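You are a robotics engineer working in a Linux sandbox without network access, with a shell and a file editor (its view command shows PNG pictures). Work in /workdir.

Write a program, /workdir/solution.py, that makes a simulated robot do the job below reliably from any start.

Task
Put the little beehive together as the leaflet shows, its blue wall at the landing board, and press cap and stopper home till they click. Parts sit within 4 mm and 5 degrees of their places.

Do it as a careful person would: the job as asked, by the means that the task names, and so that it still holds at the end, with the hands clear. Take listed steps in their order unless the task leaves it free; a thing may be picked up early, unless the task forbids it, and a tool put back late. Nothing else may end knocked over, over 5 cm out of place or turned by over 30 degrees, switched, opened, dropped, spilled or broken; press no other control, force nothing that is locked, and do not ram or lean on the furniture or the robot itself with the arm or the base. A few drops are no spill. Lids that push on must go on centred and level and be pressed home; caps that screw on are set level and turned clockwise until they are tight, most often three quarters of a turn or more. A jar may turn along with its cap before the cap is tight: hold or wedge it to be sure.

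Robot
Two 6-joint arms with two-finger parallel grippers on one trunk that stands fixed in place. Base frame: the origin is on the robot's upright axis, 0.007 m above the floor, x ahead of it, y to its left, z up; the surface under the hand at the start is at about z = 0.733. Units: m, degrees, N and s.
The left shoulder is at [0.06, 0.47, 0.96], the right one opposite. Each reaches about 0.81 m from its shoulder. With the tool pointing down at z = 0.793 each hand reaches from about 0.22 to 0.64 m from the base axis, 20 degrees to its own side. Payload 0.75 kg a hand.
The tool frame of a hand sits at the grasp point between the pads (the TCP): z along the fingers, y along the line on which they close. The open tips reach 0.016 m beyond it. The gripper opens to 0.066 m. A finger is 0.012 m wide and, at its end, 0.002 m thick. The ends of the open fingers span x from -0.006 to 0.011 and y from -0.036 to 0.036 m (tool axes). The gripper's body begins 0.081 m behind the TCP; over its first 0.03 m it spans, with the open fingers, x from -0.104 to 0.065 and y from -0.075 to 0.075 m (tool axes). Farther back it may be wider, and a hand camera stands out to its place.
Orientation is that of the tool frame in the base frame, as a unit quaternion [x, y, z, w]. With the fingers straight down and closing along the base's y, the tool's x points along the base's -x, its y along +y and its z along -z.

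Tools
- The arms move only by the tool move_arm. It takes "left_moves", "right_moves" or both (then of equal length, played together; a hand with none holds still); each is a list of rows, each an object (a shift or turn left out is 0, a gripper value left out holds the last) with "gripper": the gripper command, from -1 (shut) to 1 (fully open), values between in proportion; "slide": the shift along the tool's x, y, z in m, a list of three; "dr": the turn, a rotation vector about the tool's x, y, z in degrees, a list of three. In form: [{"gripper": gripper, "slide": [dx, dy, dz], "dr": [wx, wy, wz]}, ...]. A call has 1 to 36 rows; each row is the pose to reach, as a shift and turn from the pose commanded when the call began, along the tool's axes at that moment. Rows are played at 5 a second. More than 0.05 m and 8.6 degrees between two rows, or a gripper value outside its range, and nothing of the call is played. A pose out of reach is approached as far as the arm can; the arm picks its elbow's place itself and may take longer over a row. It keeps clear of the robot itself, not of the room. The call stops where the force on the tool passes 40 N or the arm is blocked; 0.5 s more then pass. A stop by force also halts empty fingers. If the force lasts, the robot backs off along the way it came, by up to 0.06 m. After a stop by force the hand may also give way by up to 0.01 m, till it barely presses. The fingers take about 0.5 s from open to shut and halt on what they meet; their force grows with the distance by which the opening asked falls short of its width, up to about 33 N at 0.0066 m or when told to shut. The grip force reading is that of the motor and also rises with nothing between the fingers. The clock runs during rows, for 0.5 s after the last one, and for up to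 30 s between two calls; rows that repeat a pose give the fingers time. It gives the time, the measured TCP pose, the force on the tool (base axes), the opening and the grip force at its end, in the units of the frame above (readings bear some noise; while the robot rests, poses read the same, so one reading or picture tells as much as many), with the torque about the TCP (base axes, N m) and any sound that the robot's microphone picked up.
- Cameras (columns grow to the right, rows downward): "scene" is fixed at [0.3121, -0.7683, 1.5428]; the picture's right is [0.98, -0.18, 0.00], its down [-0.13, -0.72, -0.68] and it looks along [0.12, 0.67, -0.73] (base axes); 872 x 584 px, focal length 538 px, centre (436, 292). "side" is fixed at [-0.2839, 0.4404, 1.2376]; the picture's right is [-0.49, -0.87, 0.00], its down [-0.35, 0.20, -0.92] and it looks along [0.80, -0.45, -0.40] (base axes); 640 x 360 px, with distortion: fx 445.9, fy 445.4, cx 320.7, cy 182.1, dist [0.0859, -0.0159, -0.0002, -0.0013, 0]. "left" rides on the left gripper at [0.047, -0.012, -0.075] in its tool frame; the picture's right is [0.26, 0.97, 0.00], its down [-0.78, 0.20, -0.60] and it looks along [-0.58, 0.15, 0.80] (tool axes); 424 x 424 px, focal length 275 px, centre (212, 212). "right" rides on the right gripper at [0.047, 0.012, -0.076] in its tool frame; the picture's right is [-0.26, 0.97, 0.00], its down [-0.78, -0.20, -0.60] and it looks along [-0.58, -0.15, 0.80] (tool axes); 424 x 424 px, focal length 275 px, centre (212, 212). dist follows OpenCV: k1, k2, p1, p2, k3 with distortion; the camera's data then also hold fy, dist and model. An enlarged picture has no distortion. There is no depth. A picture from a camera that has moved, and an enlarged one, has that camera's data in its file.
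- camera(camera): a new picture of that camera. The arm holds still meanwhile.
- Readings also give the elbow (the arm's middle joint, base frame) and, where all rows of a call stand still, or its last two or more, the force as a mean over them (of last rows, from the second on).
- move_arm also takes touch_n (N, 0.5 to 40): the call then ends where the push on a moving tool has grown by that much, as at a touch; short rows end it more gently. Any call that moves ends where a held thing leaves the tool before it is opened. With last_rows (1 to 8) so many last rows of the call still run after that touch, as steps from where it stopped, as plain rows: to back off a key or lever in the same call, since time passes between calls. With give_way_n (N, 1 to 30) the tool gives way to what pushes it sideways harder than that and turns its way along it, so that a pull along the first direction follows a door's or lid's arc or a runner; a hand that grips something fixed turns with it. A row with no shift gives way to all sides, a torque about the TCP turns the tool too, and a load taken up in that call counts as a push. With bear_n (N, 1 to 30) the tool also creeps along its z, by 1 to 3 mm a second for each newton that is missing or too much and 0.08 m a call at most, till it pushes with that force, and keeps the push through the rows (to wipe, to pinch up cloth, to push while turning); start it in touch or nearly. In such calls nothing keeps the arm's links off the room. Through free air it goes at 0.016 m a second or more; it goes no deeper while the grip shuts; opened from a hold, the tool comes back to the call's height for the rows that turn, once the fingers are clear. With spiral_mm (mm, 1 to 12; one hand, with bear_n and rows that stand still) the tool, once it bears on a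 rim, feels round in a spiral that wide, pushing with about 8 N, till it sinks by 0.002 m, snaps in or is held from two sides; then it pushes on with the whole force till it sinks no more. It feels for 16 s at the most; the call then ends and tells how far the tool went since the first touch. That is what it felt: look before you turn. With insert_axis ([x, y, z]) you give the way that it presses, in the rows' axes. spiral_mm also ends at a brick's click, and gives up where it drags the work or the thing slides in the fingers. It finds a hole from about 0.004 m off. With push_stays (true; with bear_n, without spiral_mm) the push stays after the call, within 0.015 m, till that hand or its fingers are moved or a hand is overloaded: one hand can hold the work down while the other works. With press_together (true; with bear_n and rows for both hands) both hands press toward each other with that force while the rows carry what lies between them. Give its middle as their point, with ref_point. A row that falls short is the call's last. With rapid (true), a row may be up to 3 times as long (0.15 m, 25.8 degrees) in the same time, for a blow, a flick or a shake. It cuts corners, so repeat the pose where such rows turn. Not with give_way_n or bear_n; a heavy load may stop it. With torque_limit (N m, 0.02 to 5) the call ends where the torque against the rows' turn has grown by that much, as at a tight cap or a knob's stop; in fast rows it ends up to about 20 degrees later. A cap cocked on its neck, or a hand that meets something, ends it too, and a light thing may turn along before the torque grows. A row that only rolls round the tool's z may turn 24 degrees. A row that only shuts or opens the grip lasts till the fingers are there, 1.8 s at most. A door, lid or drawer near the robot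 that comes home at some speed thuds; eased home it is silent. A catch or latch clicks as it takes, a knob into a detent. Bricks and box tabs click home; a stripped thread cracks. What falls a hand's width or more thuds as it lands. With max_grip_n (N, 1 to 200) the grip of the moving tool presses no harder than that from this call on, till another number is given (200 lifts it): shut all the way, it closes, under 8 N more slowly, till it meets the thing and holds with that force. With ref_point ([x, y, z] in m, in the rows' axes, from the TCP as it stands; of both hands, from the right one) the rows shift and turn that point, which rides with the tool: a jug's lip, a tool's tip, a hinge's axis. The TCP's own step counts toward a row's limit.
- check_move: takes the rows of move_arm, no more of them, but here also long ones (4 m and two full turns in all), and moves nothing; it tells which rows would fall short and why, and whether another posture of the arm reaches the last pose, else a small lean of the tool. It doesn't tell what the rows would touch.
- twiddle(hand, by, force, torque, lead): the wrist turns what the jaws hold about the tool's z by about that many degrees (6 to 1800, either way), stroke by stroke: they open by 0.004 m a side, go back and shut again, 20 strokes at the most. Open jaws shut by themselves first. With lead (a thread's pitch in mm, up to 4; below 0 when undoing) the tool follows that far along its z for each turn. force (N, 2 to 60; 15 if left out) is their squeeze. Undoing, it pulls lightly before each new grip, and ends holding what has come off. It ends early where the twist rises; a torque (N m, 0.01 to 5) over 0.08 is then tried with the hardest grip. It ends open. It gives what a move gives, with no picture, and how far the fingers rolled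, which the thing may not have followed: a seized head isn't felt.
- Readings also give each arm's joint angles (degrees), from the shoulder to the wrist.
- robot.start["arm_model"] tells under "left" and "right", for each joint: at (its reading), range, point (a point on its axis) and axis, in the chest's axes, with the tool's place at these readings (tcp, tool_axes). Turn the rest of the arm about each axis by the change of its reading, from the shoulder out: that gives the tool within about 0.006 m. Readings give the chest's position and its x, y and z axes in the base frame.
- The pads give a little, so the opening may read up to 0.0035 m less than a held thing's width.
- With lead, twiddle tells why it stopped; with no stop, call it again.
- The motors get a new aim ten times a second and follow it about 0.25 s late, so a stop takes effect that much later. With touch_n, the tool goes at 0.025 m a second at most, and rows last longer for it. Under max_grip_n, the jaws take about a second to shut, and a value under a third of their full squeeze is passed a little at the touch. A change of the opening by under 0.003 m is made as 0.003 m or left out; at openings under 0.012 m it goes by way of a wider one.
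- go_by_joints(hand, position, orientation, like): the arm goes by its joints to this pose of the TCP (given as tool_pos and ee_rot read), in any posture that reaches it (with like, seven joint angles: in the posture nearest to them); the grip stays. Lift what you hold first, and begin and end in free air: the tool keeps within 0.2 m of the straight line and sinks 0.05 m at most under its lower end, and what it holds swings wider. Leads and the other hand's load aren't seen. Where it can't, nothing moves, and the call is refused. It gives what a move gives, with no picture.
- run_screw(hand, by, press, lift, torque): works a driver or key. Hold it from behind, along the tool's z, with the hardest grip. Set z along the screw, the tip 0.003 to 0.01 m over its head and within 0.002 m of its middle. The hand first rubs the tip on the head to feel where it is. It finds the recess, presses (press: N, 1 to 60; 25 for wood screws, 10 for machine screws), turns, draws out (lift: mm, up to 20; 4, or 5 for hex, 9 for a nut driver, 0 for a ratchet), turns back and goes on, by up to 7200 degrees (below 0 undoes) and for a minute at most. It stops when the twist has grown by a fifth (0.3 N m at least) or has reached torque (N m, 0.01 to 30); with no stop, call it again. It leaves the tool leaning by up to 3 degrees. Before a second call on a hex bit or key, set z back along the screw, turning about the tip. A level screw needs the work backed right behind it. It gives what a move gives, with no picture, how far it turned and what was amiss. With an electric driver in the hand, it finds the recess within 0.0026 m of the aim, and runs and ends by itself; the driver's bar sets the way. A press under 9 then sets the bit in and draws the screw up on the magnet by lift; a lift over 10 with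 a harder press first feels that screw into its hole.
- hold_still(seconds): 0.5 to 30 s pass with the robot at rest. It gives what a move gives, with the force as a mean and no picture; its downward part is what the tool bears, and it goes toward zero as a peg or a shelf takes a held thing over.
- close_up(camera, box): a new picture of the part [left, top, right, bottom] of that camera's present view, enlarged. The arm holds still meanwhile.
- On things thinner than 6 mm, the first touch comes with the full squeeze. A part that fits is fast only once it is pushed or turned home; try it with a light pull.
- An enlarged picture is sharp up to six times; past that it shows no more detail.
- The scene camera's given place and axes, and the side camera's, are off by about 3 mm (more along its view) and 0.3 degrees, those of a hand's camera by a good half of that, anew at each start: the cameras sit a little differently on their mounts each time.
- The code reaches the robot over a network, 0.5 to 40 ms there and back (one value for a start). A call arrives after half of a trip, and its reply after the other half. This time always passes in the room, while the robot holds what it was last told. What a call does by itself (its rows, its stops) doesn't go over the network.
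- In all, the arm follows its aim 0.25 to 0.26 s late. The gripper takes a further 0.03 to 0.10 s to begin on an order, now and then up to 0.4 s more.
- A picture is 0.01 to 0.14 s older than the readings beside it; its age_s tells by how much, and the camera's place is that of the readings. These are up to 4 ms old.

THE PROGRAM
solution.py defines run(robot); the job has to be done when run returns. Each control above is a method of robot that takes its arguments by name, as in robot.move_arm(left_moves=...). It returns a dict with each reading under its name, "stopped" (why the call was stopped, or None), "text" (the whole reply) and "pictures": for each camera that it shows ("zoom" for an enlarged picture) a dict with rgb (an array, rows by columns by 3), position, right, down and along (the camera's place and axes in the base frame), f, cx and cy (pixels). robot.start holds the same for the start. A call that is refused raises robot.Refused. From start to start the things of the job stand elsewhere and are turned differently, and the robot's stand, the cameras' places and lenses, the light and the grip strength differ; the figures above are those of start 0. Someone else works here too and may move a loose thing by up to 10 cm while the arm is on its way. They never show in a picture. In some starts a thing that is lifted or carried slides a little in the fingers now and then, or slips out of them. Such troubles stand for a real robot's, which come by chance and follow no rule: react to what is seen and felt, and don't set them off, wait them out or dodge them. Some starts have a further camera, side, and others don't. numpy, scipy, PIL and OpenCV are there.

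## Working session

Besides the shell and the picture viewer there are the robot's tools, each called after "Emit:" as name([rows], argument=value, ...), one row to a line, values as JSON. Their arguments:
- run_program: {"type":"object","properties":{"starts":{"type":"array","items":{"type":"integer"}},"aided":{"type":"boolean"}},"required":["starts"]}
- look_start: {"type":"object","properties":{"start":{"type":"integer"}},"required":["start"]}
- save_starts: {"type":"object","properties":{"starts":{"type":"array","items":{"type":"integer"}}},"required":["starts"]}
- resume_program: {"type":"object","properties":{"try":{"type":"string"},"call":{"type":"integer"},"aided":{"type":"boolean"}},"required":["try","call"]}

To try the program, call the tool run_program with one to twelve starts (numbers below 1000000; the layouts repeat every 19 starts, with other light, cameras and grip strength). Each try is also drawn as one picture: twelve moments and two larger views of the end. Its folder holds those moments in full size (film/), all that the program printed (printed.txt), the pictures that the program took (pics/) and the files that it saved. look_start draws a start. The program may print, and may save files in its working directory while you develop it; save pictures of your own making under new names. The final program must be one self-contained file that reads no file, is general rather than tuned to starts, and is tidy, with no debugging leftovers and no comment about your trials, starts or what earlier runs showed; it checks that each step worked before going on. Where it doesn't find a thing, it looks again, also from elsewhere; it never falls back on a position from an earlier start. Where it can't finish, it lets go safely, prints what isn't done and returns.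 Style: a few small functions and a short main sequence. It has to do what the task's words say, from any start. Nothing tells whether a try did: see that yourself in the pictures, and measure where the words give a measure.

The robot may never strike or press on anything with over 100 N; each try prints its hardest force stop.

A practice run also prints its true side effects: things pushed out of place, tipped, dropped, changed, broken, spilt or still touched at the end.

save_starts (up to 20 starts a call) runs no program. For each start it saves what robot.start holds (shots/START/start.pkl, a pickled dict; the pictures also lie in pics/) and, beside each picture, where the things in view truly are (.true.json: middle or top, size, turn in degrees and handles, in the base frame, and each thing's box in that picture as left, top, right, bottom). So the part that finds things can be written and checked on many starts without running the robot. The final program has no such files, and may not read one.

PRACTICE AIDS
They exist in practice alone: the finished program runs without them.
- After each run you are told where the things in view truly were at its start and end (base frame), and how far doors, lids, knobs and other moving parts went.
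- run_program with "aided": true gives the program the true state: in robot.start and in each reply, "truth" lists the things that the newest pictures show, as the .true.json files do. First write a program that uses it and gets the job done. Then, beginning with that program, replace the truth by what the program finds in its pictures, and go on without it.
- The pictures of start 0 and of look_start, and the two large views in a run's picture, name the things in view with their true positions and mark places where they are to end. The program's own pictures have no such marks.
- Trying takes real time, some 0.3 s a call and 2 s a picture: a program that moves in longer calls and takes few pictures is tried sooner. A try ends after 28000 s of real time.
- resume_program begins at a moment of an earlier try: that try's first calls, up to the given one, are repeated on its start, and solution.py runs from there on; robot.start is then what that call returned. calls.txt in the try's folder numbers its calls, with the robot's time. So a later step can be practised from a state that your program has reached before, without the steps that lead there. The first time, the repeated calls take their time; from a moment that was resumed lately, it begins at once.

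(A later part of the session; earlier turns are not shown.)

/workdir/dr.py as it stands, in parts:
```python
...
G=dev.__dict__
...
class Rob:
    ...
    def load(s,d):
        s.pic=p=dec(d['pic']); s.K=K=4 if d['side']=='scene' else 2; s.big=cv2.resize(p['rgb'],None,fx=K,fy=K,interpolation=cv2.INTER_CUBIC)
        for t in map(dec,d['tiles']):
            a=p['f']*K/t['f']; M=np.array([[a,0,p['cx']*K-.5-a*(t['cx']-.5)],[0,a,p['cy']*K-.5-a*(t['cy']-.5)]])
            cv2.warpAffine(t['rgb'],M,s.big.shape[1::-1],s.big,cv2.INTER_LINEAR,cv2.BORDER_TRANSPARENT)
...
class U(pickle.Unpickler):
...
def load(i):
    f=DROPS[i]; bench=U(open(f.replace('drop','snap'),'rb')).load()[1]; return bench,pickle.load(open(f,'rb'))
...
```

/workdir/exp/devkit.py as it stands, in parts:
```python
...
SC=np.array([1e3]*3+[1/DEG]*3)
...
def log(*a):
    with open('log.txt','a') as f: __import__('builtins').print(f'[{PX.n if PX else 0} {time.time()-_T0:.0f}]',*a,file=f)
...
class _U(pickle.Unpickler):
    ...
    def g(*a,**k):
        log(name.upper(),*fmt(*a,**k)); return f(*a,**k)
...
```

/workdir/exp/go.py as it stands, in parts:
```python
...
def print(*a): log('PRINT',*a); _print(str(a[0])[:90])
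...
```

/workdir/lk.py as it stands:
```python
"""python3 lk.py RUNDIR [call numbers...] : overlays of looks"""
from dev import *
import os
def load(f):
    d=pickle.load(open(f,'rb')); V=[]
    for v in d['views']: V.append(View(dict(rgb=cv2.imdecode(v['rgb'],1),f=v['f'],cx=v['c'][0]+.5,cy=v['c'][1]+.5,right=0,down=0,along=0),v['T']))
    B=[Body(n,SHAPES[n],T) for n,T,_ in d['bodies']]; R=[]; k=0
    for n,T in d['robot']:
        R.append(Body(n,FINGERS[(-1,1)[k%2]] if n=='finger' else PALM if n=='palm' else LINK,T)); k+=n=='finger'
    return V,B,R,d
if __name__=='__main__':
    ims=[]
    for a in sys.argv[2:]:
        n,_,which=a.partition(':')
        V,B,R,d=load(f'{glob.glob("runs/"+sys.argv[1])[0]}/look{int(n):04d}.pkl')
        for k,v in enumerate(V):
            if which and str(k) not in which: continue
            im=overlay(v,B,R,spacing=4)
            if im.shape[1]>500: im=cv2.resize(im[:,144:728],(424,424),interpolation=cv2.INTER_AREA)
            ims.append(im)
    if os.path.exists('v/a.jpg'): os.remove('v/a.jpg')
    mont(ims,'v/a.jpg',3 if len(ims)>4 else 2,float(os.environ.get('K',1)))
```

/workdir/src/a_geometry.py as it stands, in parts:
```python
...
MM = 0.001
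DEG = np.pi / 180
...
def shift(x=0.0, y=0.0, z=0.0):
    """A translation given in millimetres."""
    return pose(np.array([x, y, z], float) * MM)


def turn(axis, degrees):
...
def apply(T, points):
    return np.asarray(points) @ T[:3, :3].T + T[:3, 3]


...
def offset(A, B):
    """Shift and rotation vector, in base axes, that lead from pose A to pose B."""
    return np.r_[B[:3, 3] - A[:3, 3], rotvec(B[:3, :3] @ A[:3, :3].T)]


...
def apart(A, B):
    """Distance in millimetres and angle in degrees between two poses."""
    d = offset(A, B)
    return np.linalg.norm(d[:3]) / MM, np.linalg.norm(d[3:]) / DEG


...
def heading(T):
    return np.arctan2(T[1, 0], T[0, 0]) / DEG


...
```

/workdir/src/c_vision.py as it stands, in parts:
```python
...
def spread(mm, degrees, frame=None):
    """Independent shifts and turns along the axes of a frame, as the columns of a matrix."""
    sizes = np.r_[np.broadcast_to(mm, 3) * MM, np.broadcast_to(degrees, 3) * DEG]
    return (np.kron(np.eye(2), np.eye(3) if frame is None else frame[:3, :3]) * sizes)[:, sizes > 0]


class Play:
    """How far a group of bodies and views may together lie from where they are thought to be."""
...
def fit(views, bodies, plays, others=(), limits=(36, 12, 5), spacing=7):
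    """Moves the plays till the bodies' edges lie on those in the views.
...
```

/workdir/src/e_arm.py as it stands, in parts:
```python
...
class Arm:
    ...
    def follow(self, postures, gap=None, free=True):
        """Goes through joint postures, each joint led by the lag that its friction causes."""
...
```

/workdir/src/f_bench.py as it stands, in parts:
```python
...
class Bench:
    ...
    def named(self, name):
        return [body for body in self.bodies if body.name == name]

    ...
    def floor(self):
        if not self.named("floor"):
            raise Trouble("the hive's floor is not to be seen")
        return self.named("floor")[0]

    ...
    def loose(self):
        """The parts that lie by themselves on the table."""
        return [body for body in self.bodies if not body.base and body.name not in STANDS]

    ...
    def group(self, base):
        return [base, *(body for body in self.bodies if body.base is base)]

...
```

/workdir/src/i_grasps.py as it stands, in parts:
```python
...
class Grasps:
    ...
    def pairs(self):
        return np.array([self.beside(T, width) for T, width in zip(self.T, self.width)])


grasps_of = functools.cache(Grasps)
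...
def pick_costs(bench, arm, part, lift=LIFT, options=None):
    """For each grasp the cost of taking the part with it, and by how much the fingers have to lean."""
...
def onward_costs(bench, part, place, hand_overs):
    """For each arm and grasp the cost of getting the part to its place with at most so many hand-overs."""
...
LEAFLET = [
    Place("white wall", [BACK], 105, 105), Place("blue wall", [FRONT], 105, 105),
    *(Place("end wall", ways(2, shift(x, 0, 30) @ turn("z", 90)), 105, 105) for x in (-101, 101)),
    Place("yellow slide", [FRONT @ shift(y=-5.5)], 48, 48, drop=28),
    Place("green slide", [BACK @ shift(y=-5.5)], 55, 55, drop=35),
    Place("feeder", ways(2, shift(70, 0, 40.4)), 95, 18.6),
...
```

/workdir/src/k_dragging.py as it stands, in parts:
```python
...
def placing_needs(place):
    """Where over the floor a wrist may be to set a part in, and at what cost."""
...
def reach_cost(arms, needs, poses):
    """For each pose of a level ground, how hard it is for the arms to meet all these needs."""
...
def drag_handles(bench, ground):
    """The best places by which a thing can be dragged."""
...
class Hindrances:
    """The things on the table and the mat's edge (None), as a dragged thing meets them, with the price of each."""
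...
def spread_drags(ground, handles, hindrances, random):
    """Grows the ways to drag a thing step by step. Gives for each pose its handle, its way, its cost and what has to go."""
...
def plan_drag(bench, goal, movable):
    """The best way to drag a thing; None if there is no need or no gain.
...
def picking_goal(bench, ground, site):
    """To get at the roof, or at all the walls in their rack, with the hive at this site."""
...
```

View /workdir/v/a.jpg

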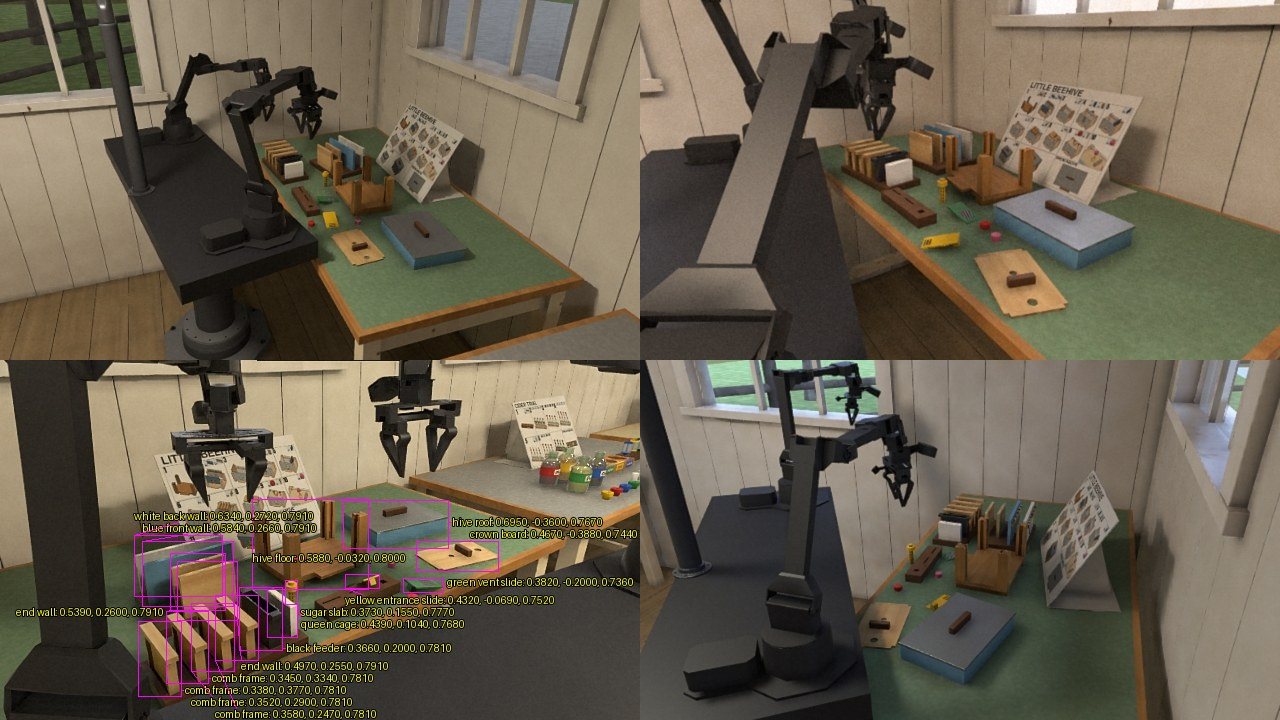

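```bash
cd /workdir; grep -n "def outlooks" -A22 src/h_finding.py; cat > sn.py <<'EOF'
"""load a snapshot offline: bench=snapshot('034_start118',285)"""
from dr import *
def snapshot(run,n):
    _,bench,L=U(open(f'/workdir/runs/{run}/snap{n:04d}.pkl','rb')).load()
    for p,l in zip(LEAFLET,L): p.base,p.part=l
    return bench
G['log']=print; G['SC']=SC=np.array([1e3]*3+[1/DEG]*3)
np.set_printoptions(precision=1,suppress=True,linewidth=200)
EOF
cat > /tmp/t.py <<'EOF'
from sn import *
bench=snapshot('034_start118',285); rack=bench.named('wall rack')[0]
for b in bench.group(rack): print(b.name,b.middle*1e3,heading(b.T),[pick_costs(bench,a,b)[0].min() for a in bench.arms])
goal=picking_goal(bench,rack,bench.floor.T); print('now',goal.cost(bench,rack.T),goal.estimate(rack.T[None]),goal.check())
H=drag_handles(bench,rack)
for h in H: print(h.arm.side,h.part.name,h.point*1e3,h.costs.min())
hi=Hindrances(bench,rack,bench.loose()); print([(b and b.name,g) for b,g in zip(hi.bodies,hi.at_first)])
poses, choice, ways, cost, struck = map(np.concatenate, zip(*spread_drags(rack, H, hi, bench.random)))
after=goal.estimate(poses)
for k in np.argsort(cost+after)[[0,10,100,1000]]: print(len(poses),cost[k],after[k],offset(rack.T,poses[k])*SC,goal.cost(bench,poses[k]))
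print(plan_drag(bench,goal,bench.loose()))
EOF
export OMP_NUM_THREADS=1 OPENBLAS_NUM_THREADS=1; PYTHONPATH=$PYTHONPATH:/workdir python3 /tmp/t.py
```

```text
290:def outlooks(bench):
291-    """The hands' cameras in turn, from several places high over the table."""
292-    for arm in [arm for arm in bench.arms[::-1] if not arm.held]:
293-        inward = -np.sign(arm.shoulder[1])
294-        for waist, pitch, elbow, bend, roll in ((30, -5, 90, 95, 0), (50, 15, 65, 115, 35), (10, 22, 55, 105, -80)):
295-            travel(bench, arm, forward(arm.shoulder, np.array([inward * waist, pitch, elbow, 0, bend, inward * roll]) * DEG)[0], 66)
296-            yield arm
297-        park(bench, arm)
298-
299-
300-def look_for(bench, owner, searches):
301-    """Looks with one camera for the things that are lost or in doubt."""
302-    view = bench.glance(owner)
303-    bench.chart(view)
304-    for search in list(searches):
305-        bench.bodies = [body for body in bench.bodies if body not in search.group]
306-        if search.go_on(owner, view):
307-            searches.remove(search)
308-        if search.merit > LIKELY:
309-            bench.bodies += search.group
310-
311-
312:def outlooks_on(bench, points):
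313-    """The hands' cameras in turn, each time from a place where it looks down on the next of these points."""
314-    for point in points:
315-        choices = []
316-        for arm in [arm for arm in bench.arms if not arm.held]:
317-            q = bench.random.uniform((-90, -30, 35, -60, 20, -150), (90, 65, 140, 60, 120, 150), (20000, 6)) * DEG
318-            lenses = forward(arm.shoulder, q)[0] @ arm.mount
319-            ray, seen = point - lenses[:, :3, 3], unit((inv(lenses) @ np.r_[point, 1])[:, :3])
320-            cost = 2 * np.linalg.norm(seen - unit(np.array([0, -0.35, 1])), axis=1) + 3 * np.linalg.norm(ray + 0.28 * UP, axis=1)
321-            few = np.argsort(cost)[:40]
322-            choices += [(cost[k], arm, q[k]) for k in few[clearance(bench, arm, q[few]) > 45 * MM][:1]]
323-        for _, arm, q in sorted(choices, key=first)[:1]:
324-            travel(bench, arm, forward(arm.shoulder, q)[0], 66)
325-            yield arm
326-            park(bench, arm)
327-
328-
329-def find_lost(bench):
330-    """Searches for the things that are lost, first about where they were last, from as many places as it takes."""
331-    searches = [Search(bench, group, fallen=True) for group in bench.lost]
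332-    spots = [group[0].middle * [1, 1, 0] + bench.table.T[:3, 3] + bench.random.normal(size=3) * [stray, stray, 0]
333-             for stray in (0, 0.1, 0.15) for group in bench.lost]
334-    owners = itertools.chain([bench], outlooks_on(bench, spots), outlooks(bench))
wall rack [593.1 207.  761. ] -78.14964998037497 [np.float64(inf), np.float64(inf)]
white wall [659.7 222.3 812.1] -77.09462814043535 [np.float64(0.5721990294421608), np.float64(inf)]
blue wall [611.8 212.  809.7] -77.99899589668657 [np.float64(0.13881285618655423), np.float64(inf)]
end wall [566.6 201.4 809.5] -78.14964998037497 [np.float64(0.04286666007297337), np.float64(inf)]
end wall [525.6 192.8 809.5] -78.14964998037497 [np.float64(0.04220151450259434), np.float64(inf)]
now 1.8878326416015625 [1.9] 0.7960800602042828
left end wall [ 40.  -88.2  96. ] 0.03753484422427629
left end wall [ 20.  -88.2  96. ] 0.037905149212812836
left end wall [ -0.  -88.2  96. ] 0.038333743064999176
left end wall [-20.  -88.2  96. ] 0.03881739919640958
left end wall [-40.  -88.2  96. ] 0.03935628705277157
left blue wall [-36.7   0.4 100.6] 0.04081894532944026
left blue wall [-71.7   0.3 100.1] 0.04206614410870551
left blue wall [ 33.3   0.6 101.7] 0.06002689232317025
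left blue wall [ -1.7   0.5 101.2] 0.06298957998712906
left white wall [-36.2  48.1 103.7] 0.06417186071002232
[(None, np.int8(88)), ('floor', np.int8(99)), ('roof', np.int8(99)), ('crown board', np.int8(99)), ('holder', np.int8(99)), ('yellow slide', np.int8(99)), ('green slide', np.int8(99)), ('stopper', np.int8(99)), ('cap', np.int8(99)), ('cage', np.int8(99)), ('frame rack', np.int8(44))]
75677 4.6761666665996104 0.42399999499320984 [-29.7  -1.4   0.    0.    0.    1.9] 0.42399999499320984
75677 4.6761666665996104 0.42899999022483826 [-18.5 -10.3   0.    0.    0.    7. ] 0.43665597940251644
75677 4.85616666659961 0.48306646943092346 [ -8.9 -22.8   0.    0.    0.   13.8] 0.48306646943092346
75677 8.305186253308218 0.42899999022483826 [-14.2 -11.9   0.    0.    0.   11.1] 0.42899999022483826
None
```

```bash
cd /workdir && cat > /tmp/t.py <<'EOF'
from sn import *
bench=snapshot('034_start118',285); floor=bench.floor; part=bench.named('white wall')[0]; place=LEAFLET[0]; place.base=floor
print(floor.T[:3,3],heading(floor.T),[(k,[c.min() for c in onward_costs(bench,part,place,k).values()]) for k in (0,1,2)])
needs=[placing_needs(p) for p in LEAFLET]; print([reach_cost(bench.arms,[n],floor.T[None])[0].round(1) for n in needs])
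on=onward_costs(bench,part,place,2); g=grasps_of('white wall')
for a in bench.arms:
    p=pick_costs(bench,a,part)[0]; print(a.side,np.isfinite(p).sum(),np.isfinite(on[a]).sum(),(p+on[a]).min())
d=onward_costs(bench,part,place,0)
for a in bench.arms:
  for k in np.nonzero(np.isfinite(d[a]))[0]: print(a.side,d[a][k],g.at[k][:3,3]*1e3,g.T[k][:3,2],np.isfinite(g.pairs[:,k]).sum())
EOF
export OMP_NUM_THREADS=1 OPENBLAS_NUM_THREADS=1; PYTHONPATH=$PYTHONPATH:/workdir python3 /tmp/t.py
```

```text
[ 0.5 -0.2  0.8] -82.77559674110022 [(0, [np.float64(inf), np.float64(2.716767890866064)]), (1, [np.float64(5.716767890866064), np.float64(2.716767890866064)]), (2, [np.float64(5.716767890866064), np.float64(2.716767890866064)])]
[np.float32(4.5), np.float32(0.0), np.float32(0.9), np.float32(0.2), np.float32(0.1), np.float32(3.6), np.float32(2.6), np.float32(2.1), np.float32(3.3), np.float32(1.1), np.float32(0.6), np.float32(0.4), np.float32(0.8), np.float32(1.5), np.float32(0.6), np.float32(0.8), np.float32(0.8)]
left 25 121 inf
right 0 178 inf
right 5.204782216288211 [-35.   0.  95.] [ 0.7  0.  -0.7] 112
right 5.228137029803232 [-35.   0.  95.] [ 0.7  0.  -0.7] 108
right 3.5950957326767536 [ 0.  0. 95.] [ 0.7  0.  -0.7] 104
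right 2.716767890866064 [ 0.  0. 95.] [ 0.7  0.  -0.7] 96
```

```bash
cd /workdir && for s in 115 116 117 119 120; do awk '/SNAP FILL/{printf " %s:", $5} /  mouth/{printf "m"} /PINCH/{printf "p"} /PRINT/{printf "!"} /TOUCH_TOP/{printf "T"}' runs/034_start$s/log.txt; echo; done; W=170 ./lq 034_start120 | awk '/FILL 4 /{f=1} /FILL 6 /{f=0} f'
```

```text
 0:ppppmm 1:pm 2:pmm 3:pm 4:ppm 5:pm 6:pm 7:pppm! 7:p! 7:p! 7:p! 7:p! 7:p! 7:p!!
 0:ppppm 1:pppm 2:pmm 3:pm 4:pppm 5:pm 6:pm 7:pm! 7:! 7:! 7:! 7:! 7:! 7:!p!
 0:p! 0:pppppppm 1:ppm 2:pmm 3:ppm 4:ppmmm 5:pm 6:ppm 7:ppm 8:pm! 8:pppm 9:ppm 10:ppm 11:ppm 12:pm 13:pm 14:pm 15:pm 16:pm!
 0:pppppppm 1:ppm 2:ppmm 3:ppm 4:pmm 5:ppm 6:ppm 7:pm 8:ppm 9:ppm 10:ppm 11:ppm 12:pm 13:pm 14:pm 15:pm 16:pmp!
 0:pppppm 1:ppm 2:ppm 3:ppm 4:! 4:Tppmm 5:p! 5:pppmm 6:ppm 7:pm! 7:! 7: 8:ppm 9:ppm 10:ppm 11:ppm 12:pm 13:pm 14:pm 15:pm 16:pmp!
[545 619] SNAP FILL 4 yellow slide
[547 622] PRINT the yellow slide is out of reach
[547 622] RECOVER
[554 631] look stopper 0.00/0 moved [0. 0. 0. 0. 0. 0.] 0 views all 0.00
[554 631] SNAP FILL 4 yellow slide
[554 632] TOUCH_TOP yellow slide [ 0. 0. -1.]
[577 649] PINCH left yellow slide lean 0
[595 668] PINCH right yellow slide lean 0
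[612 691] SET_IN right yellow slide
[631 714] mouth [-0. 0.1 47.9 2. -0.2 0.1] -0.0 [0. 0.]
[641 721] mouth [-1.2 1. 37.2 1.9 0. -0.1] -10.8 [-0. -0.1]
[652 728] SEATED yellow slide [-0.6 -0.2 0.1] [ 0.3 -0.5 -0.1] False
[652 728] SNAP FILL 5 green slide
[654 731] PINCH right green slide lean 0
[673 746] SET_IN right green slide
[677 754] look green slide 0.15/480 moved [ 20.7 18.1 -1.5 11.7 -15.8 -3.4] 3 views all 0.31
[681 757] look green slide 0.16/373 moved [ 1.9 5.2 -0.7 2.1 -0.4 -0.7] right [ 1.3 0.7 0.4 -0.1 -0.1 0.2] 3 views all 0.30
[682 759] move_arm ['right hand out of reach, approached as far as the arm can: row 1 (row 1: joint 5 at its end (1 is at the shoulder); short by 0.021 m and 3.0 degrees)
[682 759] PRINT stopped in row 1 (right hand): the held thing left the tool; the commanded pose is now the measured one
[682 759] RECOVER
[716 798] SNAP FILL 5 green slide
[719 800] PINCH right green slide lean -5
[736 817] PINCH left green slide lean 0
[753 835] PINCH right green slide lean 0
[769 853] SET_IN right green slide
[783 866] mouth [ 1.5 -1.6 51.7 -1.5 -0.3 -0.1] -3.1 [0. 0.]
[795 874] mouth [-1.8 -1.2 50. -2.2 0.7 -0. ] -4.7 [-0.9 1. ]
[806 883] SEATED green slide [ 0.3 -0.1 -0.3] [-0.2 0.1 -0.8] False
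```

```bash
cd /workdir && awk '{n=substr($1,2)+0} n>=654&&n<=690' runs/034_start120/log.txt | sed 's/  */ /g; s/ cpu.*//' | cut -c1-260; cat > fl.py <<'EOF'
"""python3 fl.py RUN from to : joint moves"""
import pickle,numpy as np,sys
np.set_printoptions(precision=0,suppress=True,linewidth=200)
f=open(f'runs/{sys.argv[1]}/follow.pkl','rb')
while True:
    try: d=pickle.load(f)
    except EOFError: break
    if int(sys.argv[2])<=d['n']<=int(sys.argv[3]): P=np.degrees(d['postures']); print(d['n'],d['side'],len(P),'to',P[-1],'got',np.degrees(d['q1']),'ja',np.array(d['ja']),'F',d['F'],'range',P.min(0)[3:],P.max(0)[3:])
EOF
python3 fl.py 034_start120 654 700; python3 lk.py 034_start120 673 677
```

```text
[654 730] look green slide 0.51/336 moved [ 0.3 0.8 -0.2 0.7 0. 0.6] 2 views all 0.41
[654 731] PINCH right green slide lean 0 at [ 0. -12.5 72. ] z [ 0. 0. -1.] y [-1. 0. 0.] 15.0 q [ 67. 46.7 91.9 -74.7 52.3 127.4]
[659 737] look green slide 0.45/531 moved [-0.5 -0.1 0.2 -0.1 -0. -0. ] 4 views all 0.38
[664 740] look green slide 0.46/437 moved [-0.1 -0.2 0.1 -0. -0. 0. ] 4 views all 0.35
[664 740] settle right 0 calls miss 0.62 [-0.6 -1.7 -4.1 -0.4 0.4 0.2]
[667 742] settle right 2 calls miss 1.56 [ 0.1 2.1 0.6 0.3 -0. 0.5]
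[668 743] SEIZE right gap 15.0
[673 746] look green slide 0.48/443 moved [ 1.4 1.4 0.7 0.6 -0.4 1.2] 4 views all 0.40
[673 746] SET_IN right green slide at [ -0.2 -12.7 72.6] z [ 0. -0. -1.] y [-1. 0. -0.]
[677 754] look green slide 0.15/480 moved [ 20.7 18.1 -1.5 11.7 -15.8 -3.4] 3 views all 0.31
[681 757] look green slide 0.16/373 moved [ 1.9 5.2 -0.7 2.1 -0.4 -0.7] right [ 1.3 0.7 0.4 -0.1 -0.1 0.2] 3 views all 0.30
[682 759] move_arm ['right hand out of reach, approached as far as the arm can: row 1 (row 1: joint 5 at its end (1 is at the shoulder); short by 0.021 m and 3.0 degrees)', 'stopped in row 1 (right hand): the held thing left the tool; the commanded pose is now
[682 759] PRINT stopped in row 1 (right hand): the held thing left the tool; the commanded pose is now the measured one
[682 759] RECOVER
[689 767] look floor 0.37/525 moved [0.6 0.7 0.1 0. 0. 0. ] 2 views all 0.37
655 right 30 to [ 71.  41.  96. -70.  59. 128.] got [ 72.  41.  96. -71.  59. 129.] ja [ 72.  42.   0.  96. -71.  59. 129.] F [-0.  1.  2.] range [-70.  59. 105.] [  2.  81. 128.]
660 right 2 to [ 69.  44.  94. -73.  57. 129.] got [ 69.  44.  93. -73.  57. 129.] ja [ 69.  44.   0.  93. -73.  57. 128.] F [-3. -6.  4.] range [-73.  57. 129.] [-72.  58. 129.]
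665 right 3 to [ 67.  47.  92. -74.  55. 129.] got [ 66.  47.  92. -74.  55. 129.] ja [ 66.  47.   0.  91. -74.  55. 129.] F [-4. -6.  4.] range [-74.  55. 129.] [-73.  57. 129.]
666 right 1 to [ 67.  47.  92. -74.  55. 129.] got [ 67.  47.  92. -74.  55. 129.] ja [ 66.  47.   0.  92. -74.  55. 128.] F [ 1.  2. -2.] range [-74.  55. 129.] [-74.  55. 129.]
667 right 1 to [ 67.  47.  92. -74.  55. 129.] got [ 67.  47.  92. -74.  56. 129.] ja [ 67.  47.   0.  92. -74.  56. 128.] F [-1. -5.  0.] range [-74.  55. 129.] [-74.  55. 129.]
669 right 5 to [ 67.  43.  92. -72.  56. 125.] got [ 67.  44.  92. -72.  57. 125.] ja [ 67.  44.   0.  92. -72.  57. 125.] F [ 4.  7. -6.] range [-74.  56. 125.] [-72.  56. 128.]
674 right 32 to [ 34.  41.  54.   2.  88. 124.] got [ 34.  42.  54.   2.  88. 124.] ja [ 34.  42.   0.  54.   2.  88. 124.] F [1. 1. 3.] range [-72.  58. 112.] [  2.  98. 125.]
678 right 5 to [ 34.  66.  11.  -1. 127. 120.] got [ 34.  64.  16.  -1. 124. 120.] ja [ 34.  66.   0.  13.  -1. 125. 120.] F [-2. -1.  2.] range [ -1.  95. 120.] [  1. 127. 123.]
685 right 4 to [ 34.  66.  11.  -2. 129. 120.] got [ 34.  64.  15.  -2. 125. 120.] ja [ 34.  65.   0.  13.  -2. 126. 120.] F [-2. -2.  1.] range [ -2. 127. 120.] [ -2. 129. 120.]
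686 right 5 to [ 34.  63.  11.  -2. 129. 119.] got [ 35.  67.  11.  -2. 127. 119.] ja [ 35.  66.   0.  12.  -2. 126. 119.] F [ 3.  2. -3.] range [ -2. 127. 119.] [ -2. 129. 120.]
687 right 30 to [ 65. -25. 115.   1.  75.   1.] got [ 66. -23. 113.  -0.  76.   2.] ja [ 66. -23.   0. 113.  -0.  76.   2.] F [2. 5. 2.] range [-2. 75.  1.] [  1. 126. 118.]
698 right 14 to [ 38.  29.  68.  -6.  89. -51.] got [ 38.  28.  68.  -6.  89. -52.] ja [ 38.  28.   0.  68.  -6.  89. -52.] F [-9. -7. -2.] range [ -6.  76. -51.] [-1. 89.  0.]
```

View /workdir/v/a.jpg

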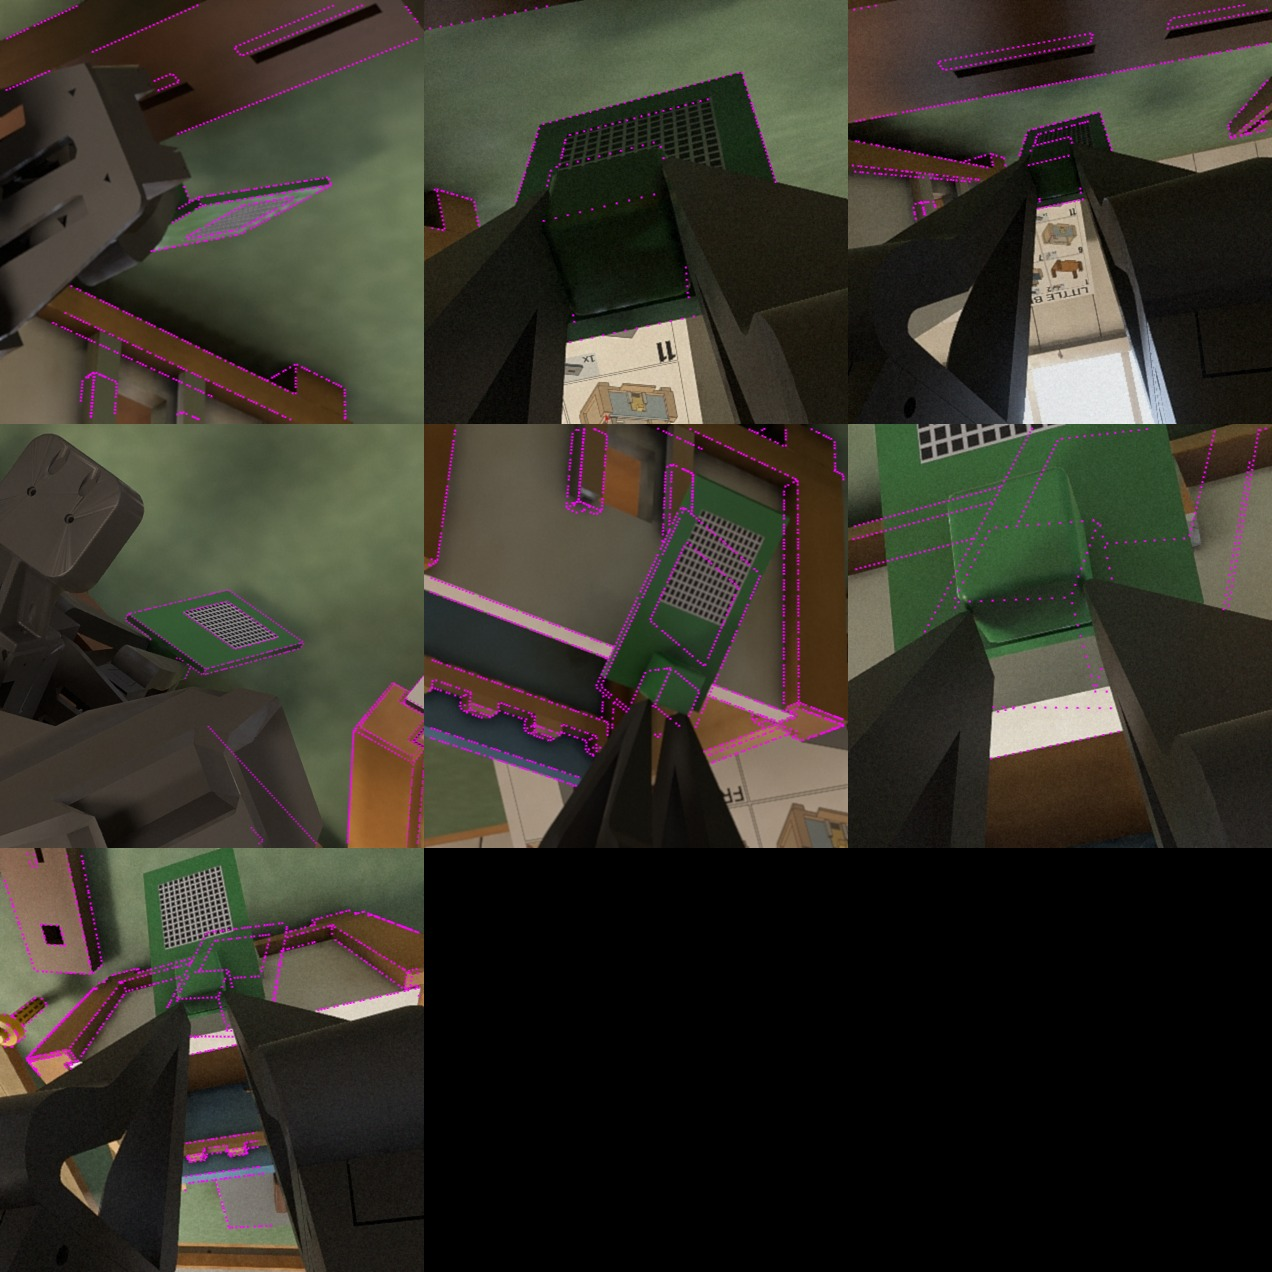

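```bash
cd /workdir && cat > t19.py <<'EOF'
"""support at the seat against other hypotheses, for all SEATED looks"""
from lk import *
import re
np.set_printoptions(precision=1,suppress=True,linewidth=200)
for run in sys.argv[1:]:
  for l in open(f'runs/{run}/log.txt'):
    if 'SEATED' not in l: continue
    n=int(l[1:].split()[0]); f=max(g for g in glob.glob(f'runs/{run}/look*.pkl') if int(g[-8:-4])<=n)
    V,B,R,d=load(f); part=B[d['part']]; floor=[b for b in B if b.name=='floor'][0]; others=[b for b in B if b is not part]+R
    if 'wall' in part.name: continue
    place,seat=min(((p,floor.T@s) for p in LEAFLET if p.name==part.name for s in p.seats),key=lambda x:sum(apart(x[1],part.T)))
    out=[]
    for T in (part.T,seat,shift(z=7)@seat,seat@shift(0,0,80)@turn('x',3.5)@shift(0,0,-76.5),seat@shift(0,0,80)@turn('x',-3.5)@shift(0,0,-76.5)):
        part.T=T; s=fit(V,[part],[Play([part],spread((.7,.7,.4),(.4,.4,.5)),part.middle)],others,(12,5))[part]
        z=(apply(part.T,place.feet)-apply(seat,place.feet))[:,2]/MM
        out.append('%.2f/%d z%.0f'%(*s,z.max()))
    print(run[-3:],n,part.name,*out,sep='  ')
EOF
export OMP_NUM_THREADS=1 OPENBLAS_NUM_THREADS=1; python3 t19.py 034_start115 034_start116 034_start117 034_start120
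```

```text
115  582  yellow slide  0.41/165 z-0  0.41/164 z-0  0.21/240 z7  0.22/172 z3  0.16/302 z4
115  632  green slide  0.39/188 z0  0.40/175 z-0  0.20/199 z7  0.31/189 z2  0.20/206 z3
115  691  feeder  0.49/511 z6  0.45/499 z1  0.30/572 z7  0.36/570 z6  0.51/552 z7
115  778  slab  0.51/243 z7  0.63/210 z-0  0.48/263 z6  0.47/240 z6  0.55/225 z6
116  553  yellow slide  0.13/25 z0  0.02/37 z0  0.02/66 z7  0.09/51 z4  0.10/52 z4
116  604  green slide  0.37/326 z1  0.35/298 z0  0.16/329 z7  0.26/299 z2  0.18/338 z4
116  661  feeder  0.43/469 z-1  0.39/418 z-1  0.23/426 z7  0.28/425 z7  0.24/481 z6
116  719  slab  0.32/319 z5  0.46/266 z0  0.31/362 z7  0.33/318 z6  0.31/305 z6
117  710  yellow slide  0.35/379 z-0  0.35/377 z-0  0.15/418 z7  0.20/404 z4  0.13/423 z4
117  772  green slide  0.71/62 z-1  0.68/63 z-0  0.31/71 z7  0.43/68 z4  0.37/69 z4
117  843  feeder  0.49/644 z-1  0.49/646 z-1  0.27/715 z7  0.27/672 z7  0.29/689 z7
117  918  slab  0.66/367 z1  0.67/357 z1  0.36/464 z7  0.51/392 z5  0.45/366 z5
117  973  frame  0.65/142 z4  0.62/144 z1  0.54/105 z6  0.62/105 z7  0.58/108 z7
117  1073  frame  0.51/227 z-1  0.50/228 z-0  0.20/270 z8  0.29/256 z6  0.36/241 z6
117  1145  frame  0.54/227 z0  0.55/230 z-0  0.35/221 z7  0.40/237 z6  0.42/202 z7
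117  1216  frame  0.46/216 z-0  0.46/217 z-0  0.33/228 z6  0.31/225 z7  0.35/223 z6
117  1289  frame  0.51/386 z-0  0.51/386 z-0  0.24/399 z7  0.29/401 z7  0.28/403 z7
117  1344  crown board  0.43/525 z0  0.43/543 z0  0.23/754 z8  0.15/629 z7  0.30/661 z6
117  1389  cage  0.52/218 z-1  0.50/248 z-1  0.18/253 z7  0.27/262 z3  0.22/262 z3
117  1444  stopper  0.47/230 z-1  0.46/239 z-1  0.14/281 z7  0.07/270 z4  0.22/271 z4
117  1505  cap  0.43/188 z0  0.43/188 z0  0.10/190 z7  0.04/186 z4  0.20/188 z4
117  1567  roof  0.51/828 z3  0.49/827 z2  0.34/826 z7  0.40/827 z7  0.29/832 z8
120  652  yellow slide  0.55/26 z0  0.49/26 z0  0.29/28 z7  0.58/27 z4  0.59/26 z4
120  806  green slide  0.42/150 z-0  0.42/149 z-0  0.19/170 z7  0.24/119 z3  0.26/151 z4
120  887  feeder  0.43/619 z-0  0.43/620 z-0  0.22/676 z7  0.28/640 z7  0.24/659 z6
120  947  slab  0.50/241 z1  0.24/293 z0  0.26/376 z7  0.37/315 z5  0.30/314 z5
120  1025  frame  0.51/214 z0  0.51/185 z0  0.20/209 z8  0.35/189 z6  0.36/189 z6
120  1108  frame  0.30/442 z-0  0.30/443 z-0  0.16/436 z7  0.19/449 z6  0.19/463 z7
120  1184  frame  0.41/247 z0  0.39/216 z0  0.24/235 z6  0.33/217 z6  0.29/232 z7
120  1263  frame  0.41/222 z-0  0.41/222 z-0  0.20/240 z6  0.28/227 z7  0.29/226 z7
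120  1310  crown board  0.36/480 z1  0.36/480 z0  0.16/565 z7  0.18/488 z7  0.11/447 z7
120  1354  cage  0.46/131 z-1  0.45/130 z-0  0.21/166 z7  0.26/166 z4  0.18/166 z4
120  1401  stopper  0.43/138 z-1  0.41/146 z-0  0.12/172 z7  0.13/175 z4  0.20/163 z4
120  1452  cap  0.40/107 z1  0.40/108 z0  0.10/107 z7  0.17/108 z4  0.11/108 z4
120  1503  roof  0.44/731 z2  0.43/730 z2  0.19/741 z8  0.17/744 z8  0.27/737 z8
```

```bash
cd /workdir && cat zo.py | head -20; awk '{n=substr($1,2)+0} n>=660&&n<=691' runs/034_start115/log.txt | sed 's/  */ /g; s/ cpu.*//' | cut -c1-200;  awk '{n=substr($1,2)+0} n>=935&&n<=980' runs/034_start117/log.txt | sed 's/  */ /g; s/ cpu.*//' | cut -c1-200; python3 lk.py 034_start115 691
```

```text
"""python3 zo.py RUN radius_mm call:view ... : crops about the looked-at part"""
from lk import *
ims=[]
for a in sys.argv[3:]:
    n,k=a.split(':')
    V,B,R,d=load(glob.glob(f'runs/{sys.argv[1]}*/look{int(n):04d}.pkl')[0]); b=B[d['part']]
    for j in k:
        v=V[int(j)]; px=v.project(b.middle)[0]; r=v.f*float(sys.argv[2])*MM/v.project(b.middle)[1]; K=200/r
        im=overlay(v,B,R,k=K,spacing=2); c=(px*K).astype(int)+400
        ims.append(cv2.copyMakeBorder(im,400,400,400,400,0)[c[1]-200:c[1]+200,c[0]-200:c[0]+200])
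os.remove('v/a.jpg'); mont(ims,'v/a.jpg',3,1)
[661 659] look feeder 0.53/874 moved [-0.1 0.7 0.2 0.8 -0. 0.1] 4 views all 0.46
[662 661] settle left 1 calls miss 0.96 [-0.5 0.8 4.2 -0.8 -0.5 0.1]
[667 666] look feeder 0.52/556 moved [-0.8 -1.8 -0.4 -1.5 0.2 -0.1] 4 views all 0.45
[672 670] settle left 5 calls miss 1.24 [ 0.7 0.1 1. 0.1 -0.1 -0.1]
[677 673] look feeder 0.53/548 moved [-0.4 -2.1 -0.1 -1.3 0.4 -0. ] 4 views all 0.46
[677 673] mouth [ 0.8 -0.8 9.9 -1.2 0.1 -0.4] -7.804857534757399 [0. 0.]
[682 677] look feeder 0.53/566 moved [-3.5 3.1 0.1 2.2 2.4 -0.1] 4 views all 0.45
[682 677] down [-0.7 3.2 2.6 1.7 1.6 -0.4] [ 1.3 -0.3 8.4]
[688 683] look feeder 0.50/646 moved [-0.4 0.4 0.1 0.2 0.2 -0. ] 4 views all 0.44
[691 686] look feeder 0.50/558 moved [-0.3 0.7 -0.1 0.4 0.1 -0.1] 3 views all 0.44
[691 686] SEATED feeder [-2.2 -3.5 2.7] [ 2.4 1.9 -0.5] False
[691 686] SNAP FILL 7 slab call 691 clock 478.2
[938 1005] look frame rack 0.53/411 moved [ 0.2 0.3 -0.1 0. 0. 0. ] 4 views all 0.48
[941 1007] look frame 0.51/509 moved [ 0.2 0.4 -0.1 0.3 -0.2 0.2] 3 views all 0.53
[941 1007] SET_IN left frame at [-0.1 20.5 78.2] z [ 0. -0.5 -0.9] y [-1. 0. -0.]
[946 1018] look frame 0.48/454 moved [ 0.9 0.9 -0.4 0.7 -0.9 0.1] 3 views all 0.45
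[949 1021] settle left 3 calls miss 1.05 [ 0.7 -1. -0.3 -0.1 -0.2 0.1]
[954 1025] look frame 0.51/223 moved [-0.3 0.3 0.3 0.4 0.1 -0. ] 4 views all 0.45
[959 1029] settle left 5 calls miss 0.70 [-0.3 -0.4 -0.4 0.1 -0.3 -0. ]
[964 1032] look frame 0.52/206 moved [-1.1 -1. 0.4 -0.8 0.7 -0.1] 4 views all 0.45
[964 1032] mouth [-0.6 -1.9 13.4 -1.2 0.8 -0.4] -4.884941351252333 [0. 0.]
[967 1035] look frame 0.60/179 moved [ 0.4 -0.4 0.7 -0.3 -0.1 0.3] 2 views all 0.43
[967 1035] down [ 1. -0.1 1. -0.3 -0.1 -0. ] [-0.5 1. 1.9]
[972 1040] look frame 0.56/261 moved [ 0.8 0.1 -0.1 1.7 1.8 0. ] 3 views all 0.43
[973 1041] look frame 0.65/143 moved [ 0.3 -0.1 0.5 0. -0. -0.1] 1 views all 0.51
[973 1041] SEATED frame [ 0.5 -1.8 1.3] [1.4 1.7 0.1] False
[973 1041] PRINT the frame does not sit right
[973 1041] RECOVER
[979 1049] look floor 0.35/439 moved [-0.3 0.3 0. 0. 0. -0.1] 4 views all 0.42
[979 1049] SNAP FILL 8 frame call 979 clock 803.8
[979 1049] look frame 0.00/0 moved [0. 0. 0. 0. 0. 0.] 0 views all 0.00
[979 1050] PINCH right frame lean 0 at [-0. 0. 77.] z [-0. -0.3 -1. ] y [ 1. 0. -0.] 19.0 q [ 49.5 48.5 51.5 -12.8 77.1 80.3]
```

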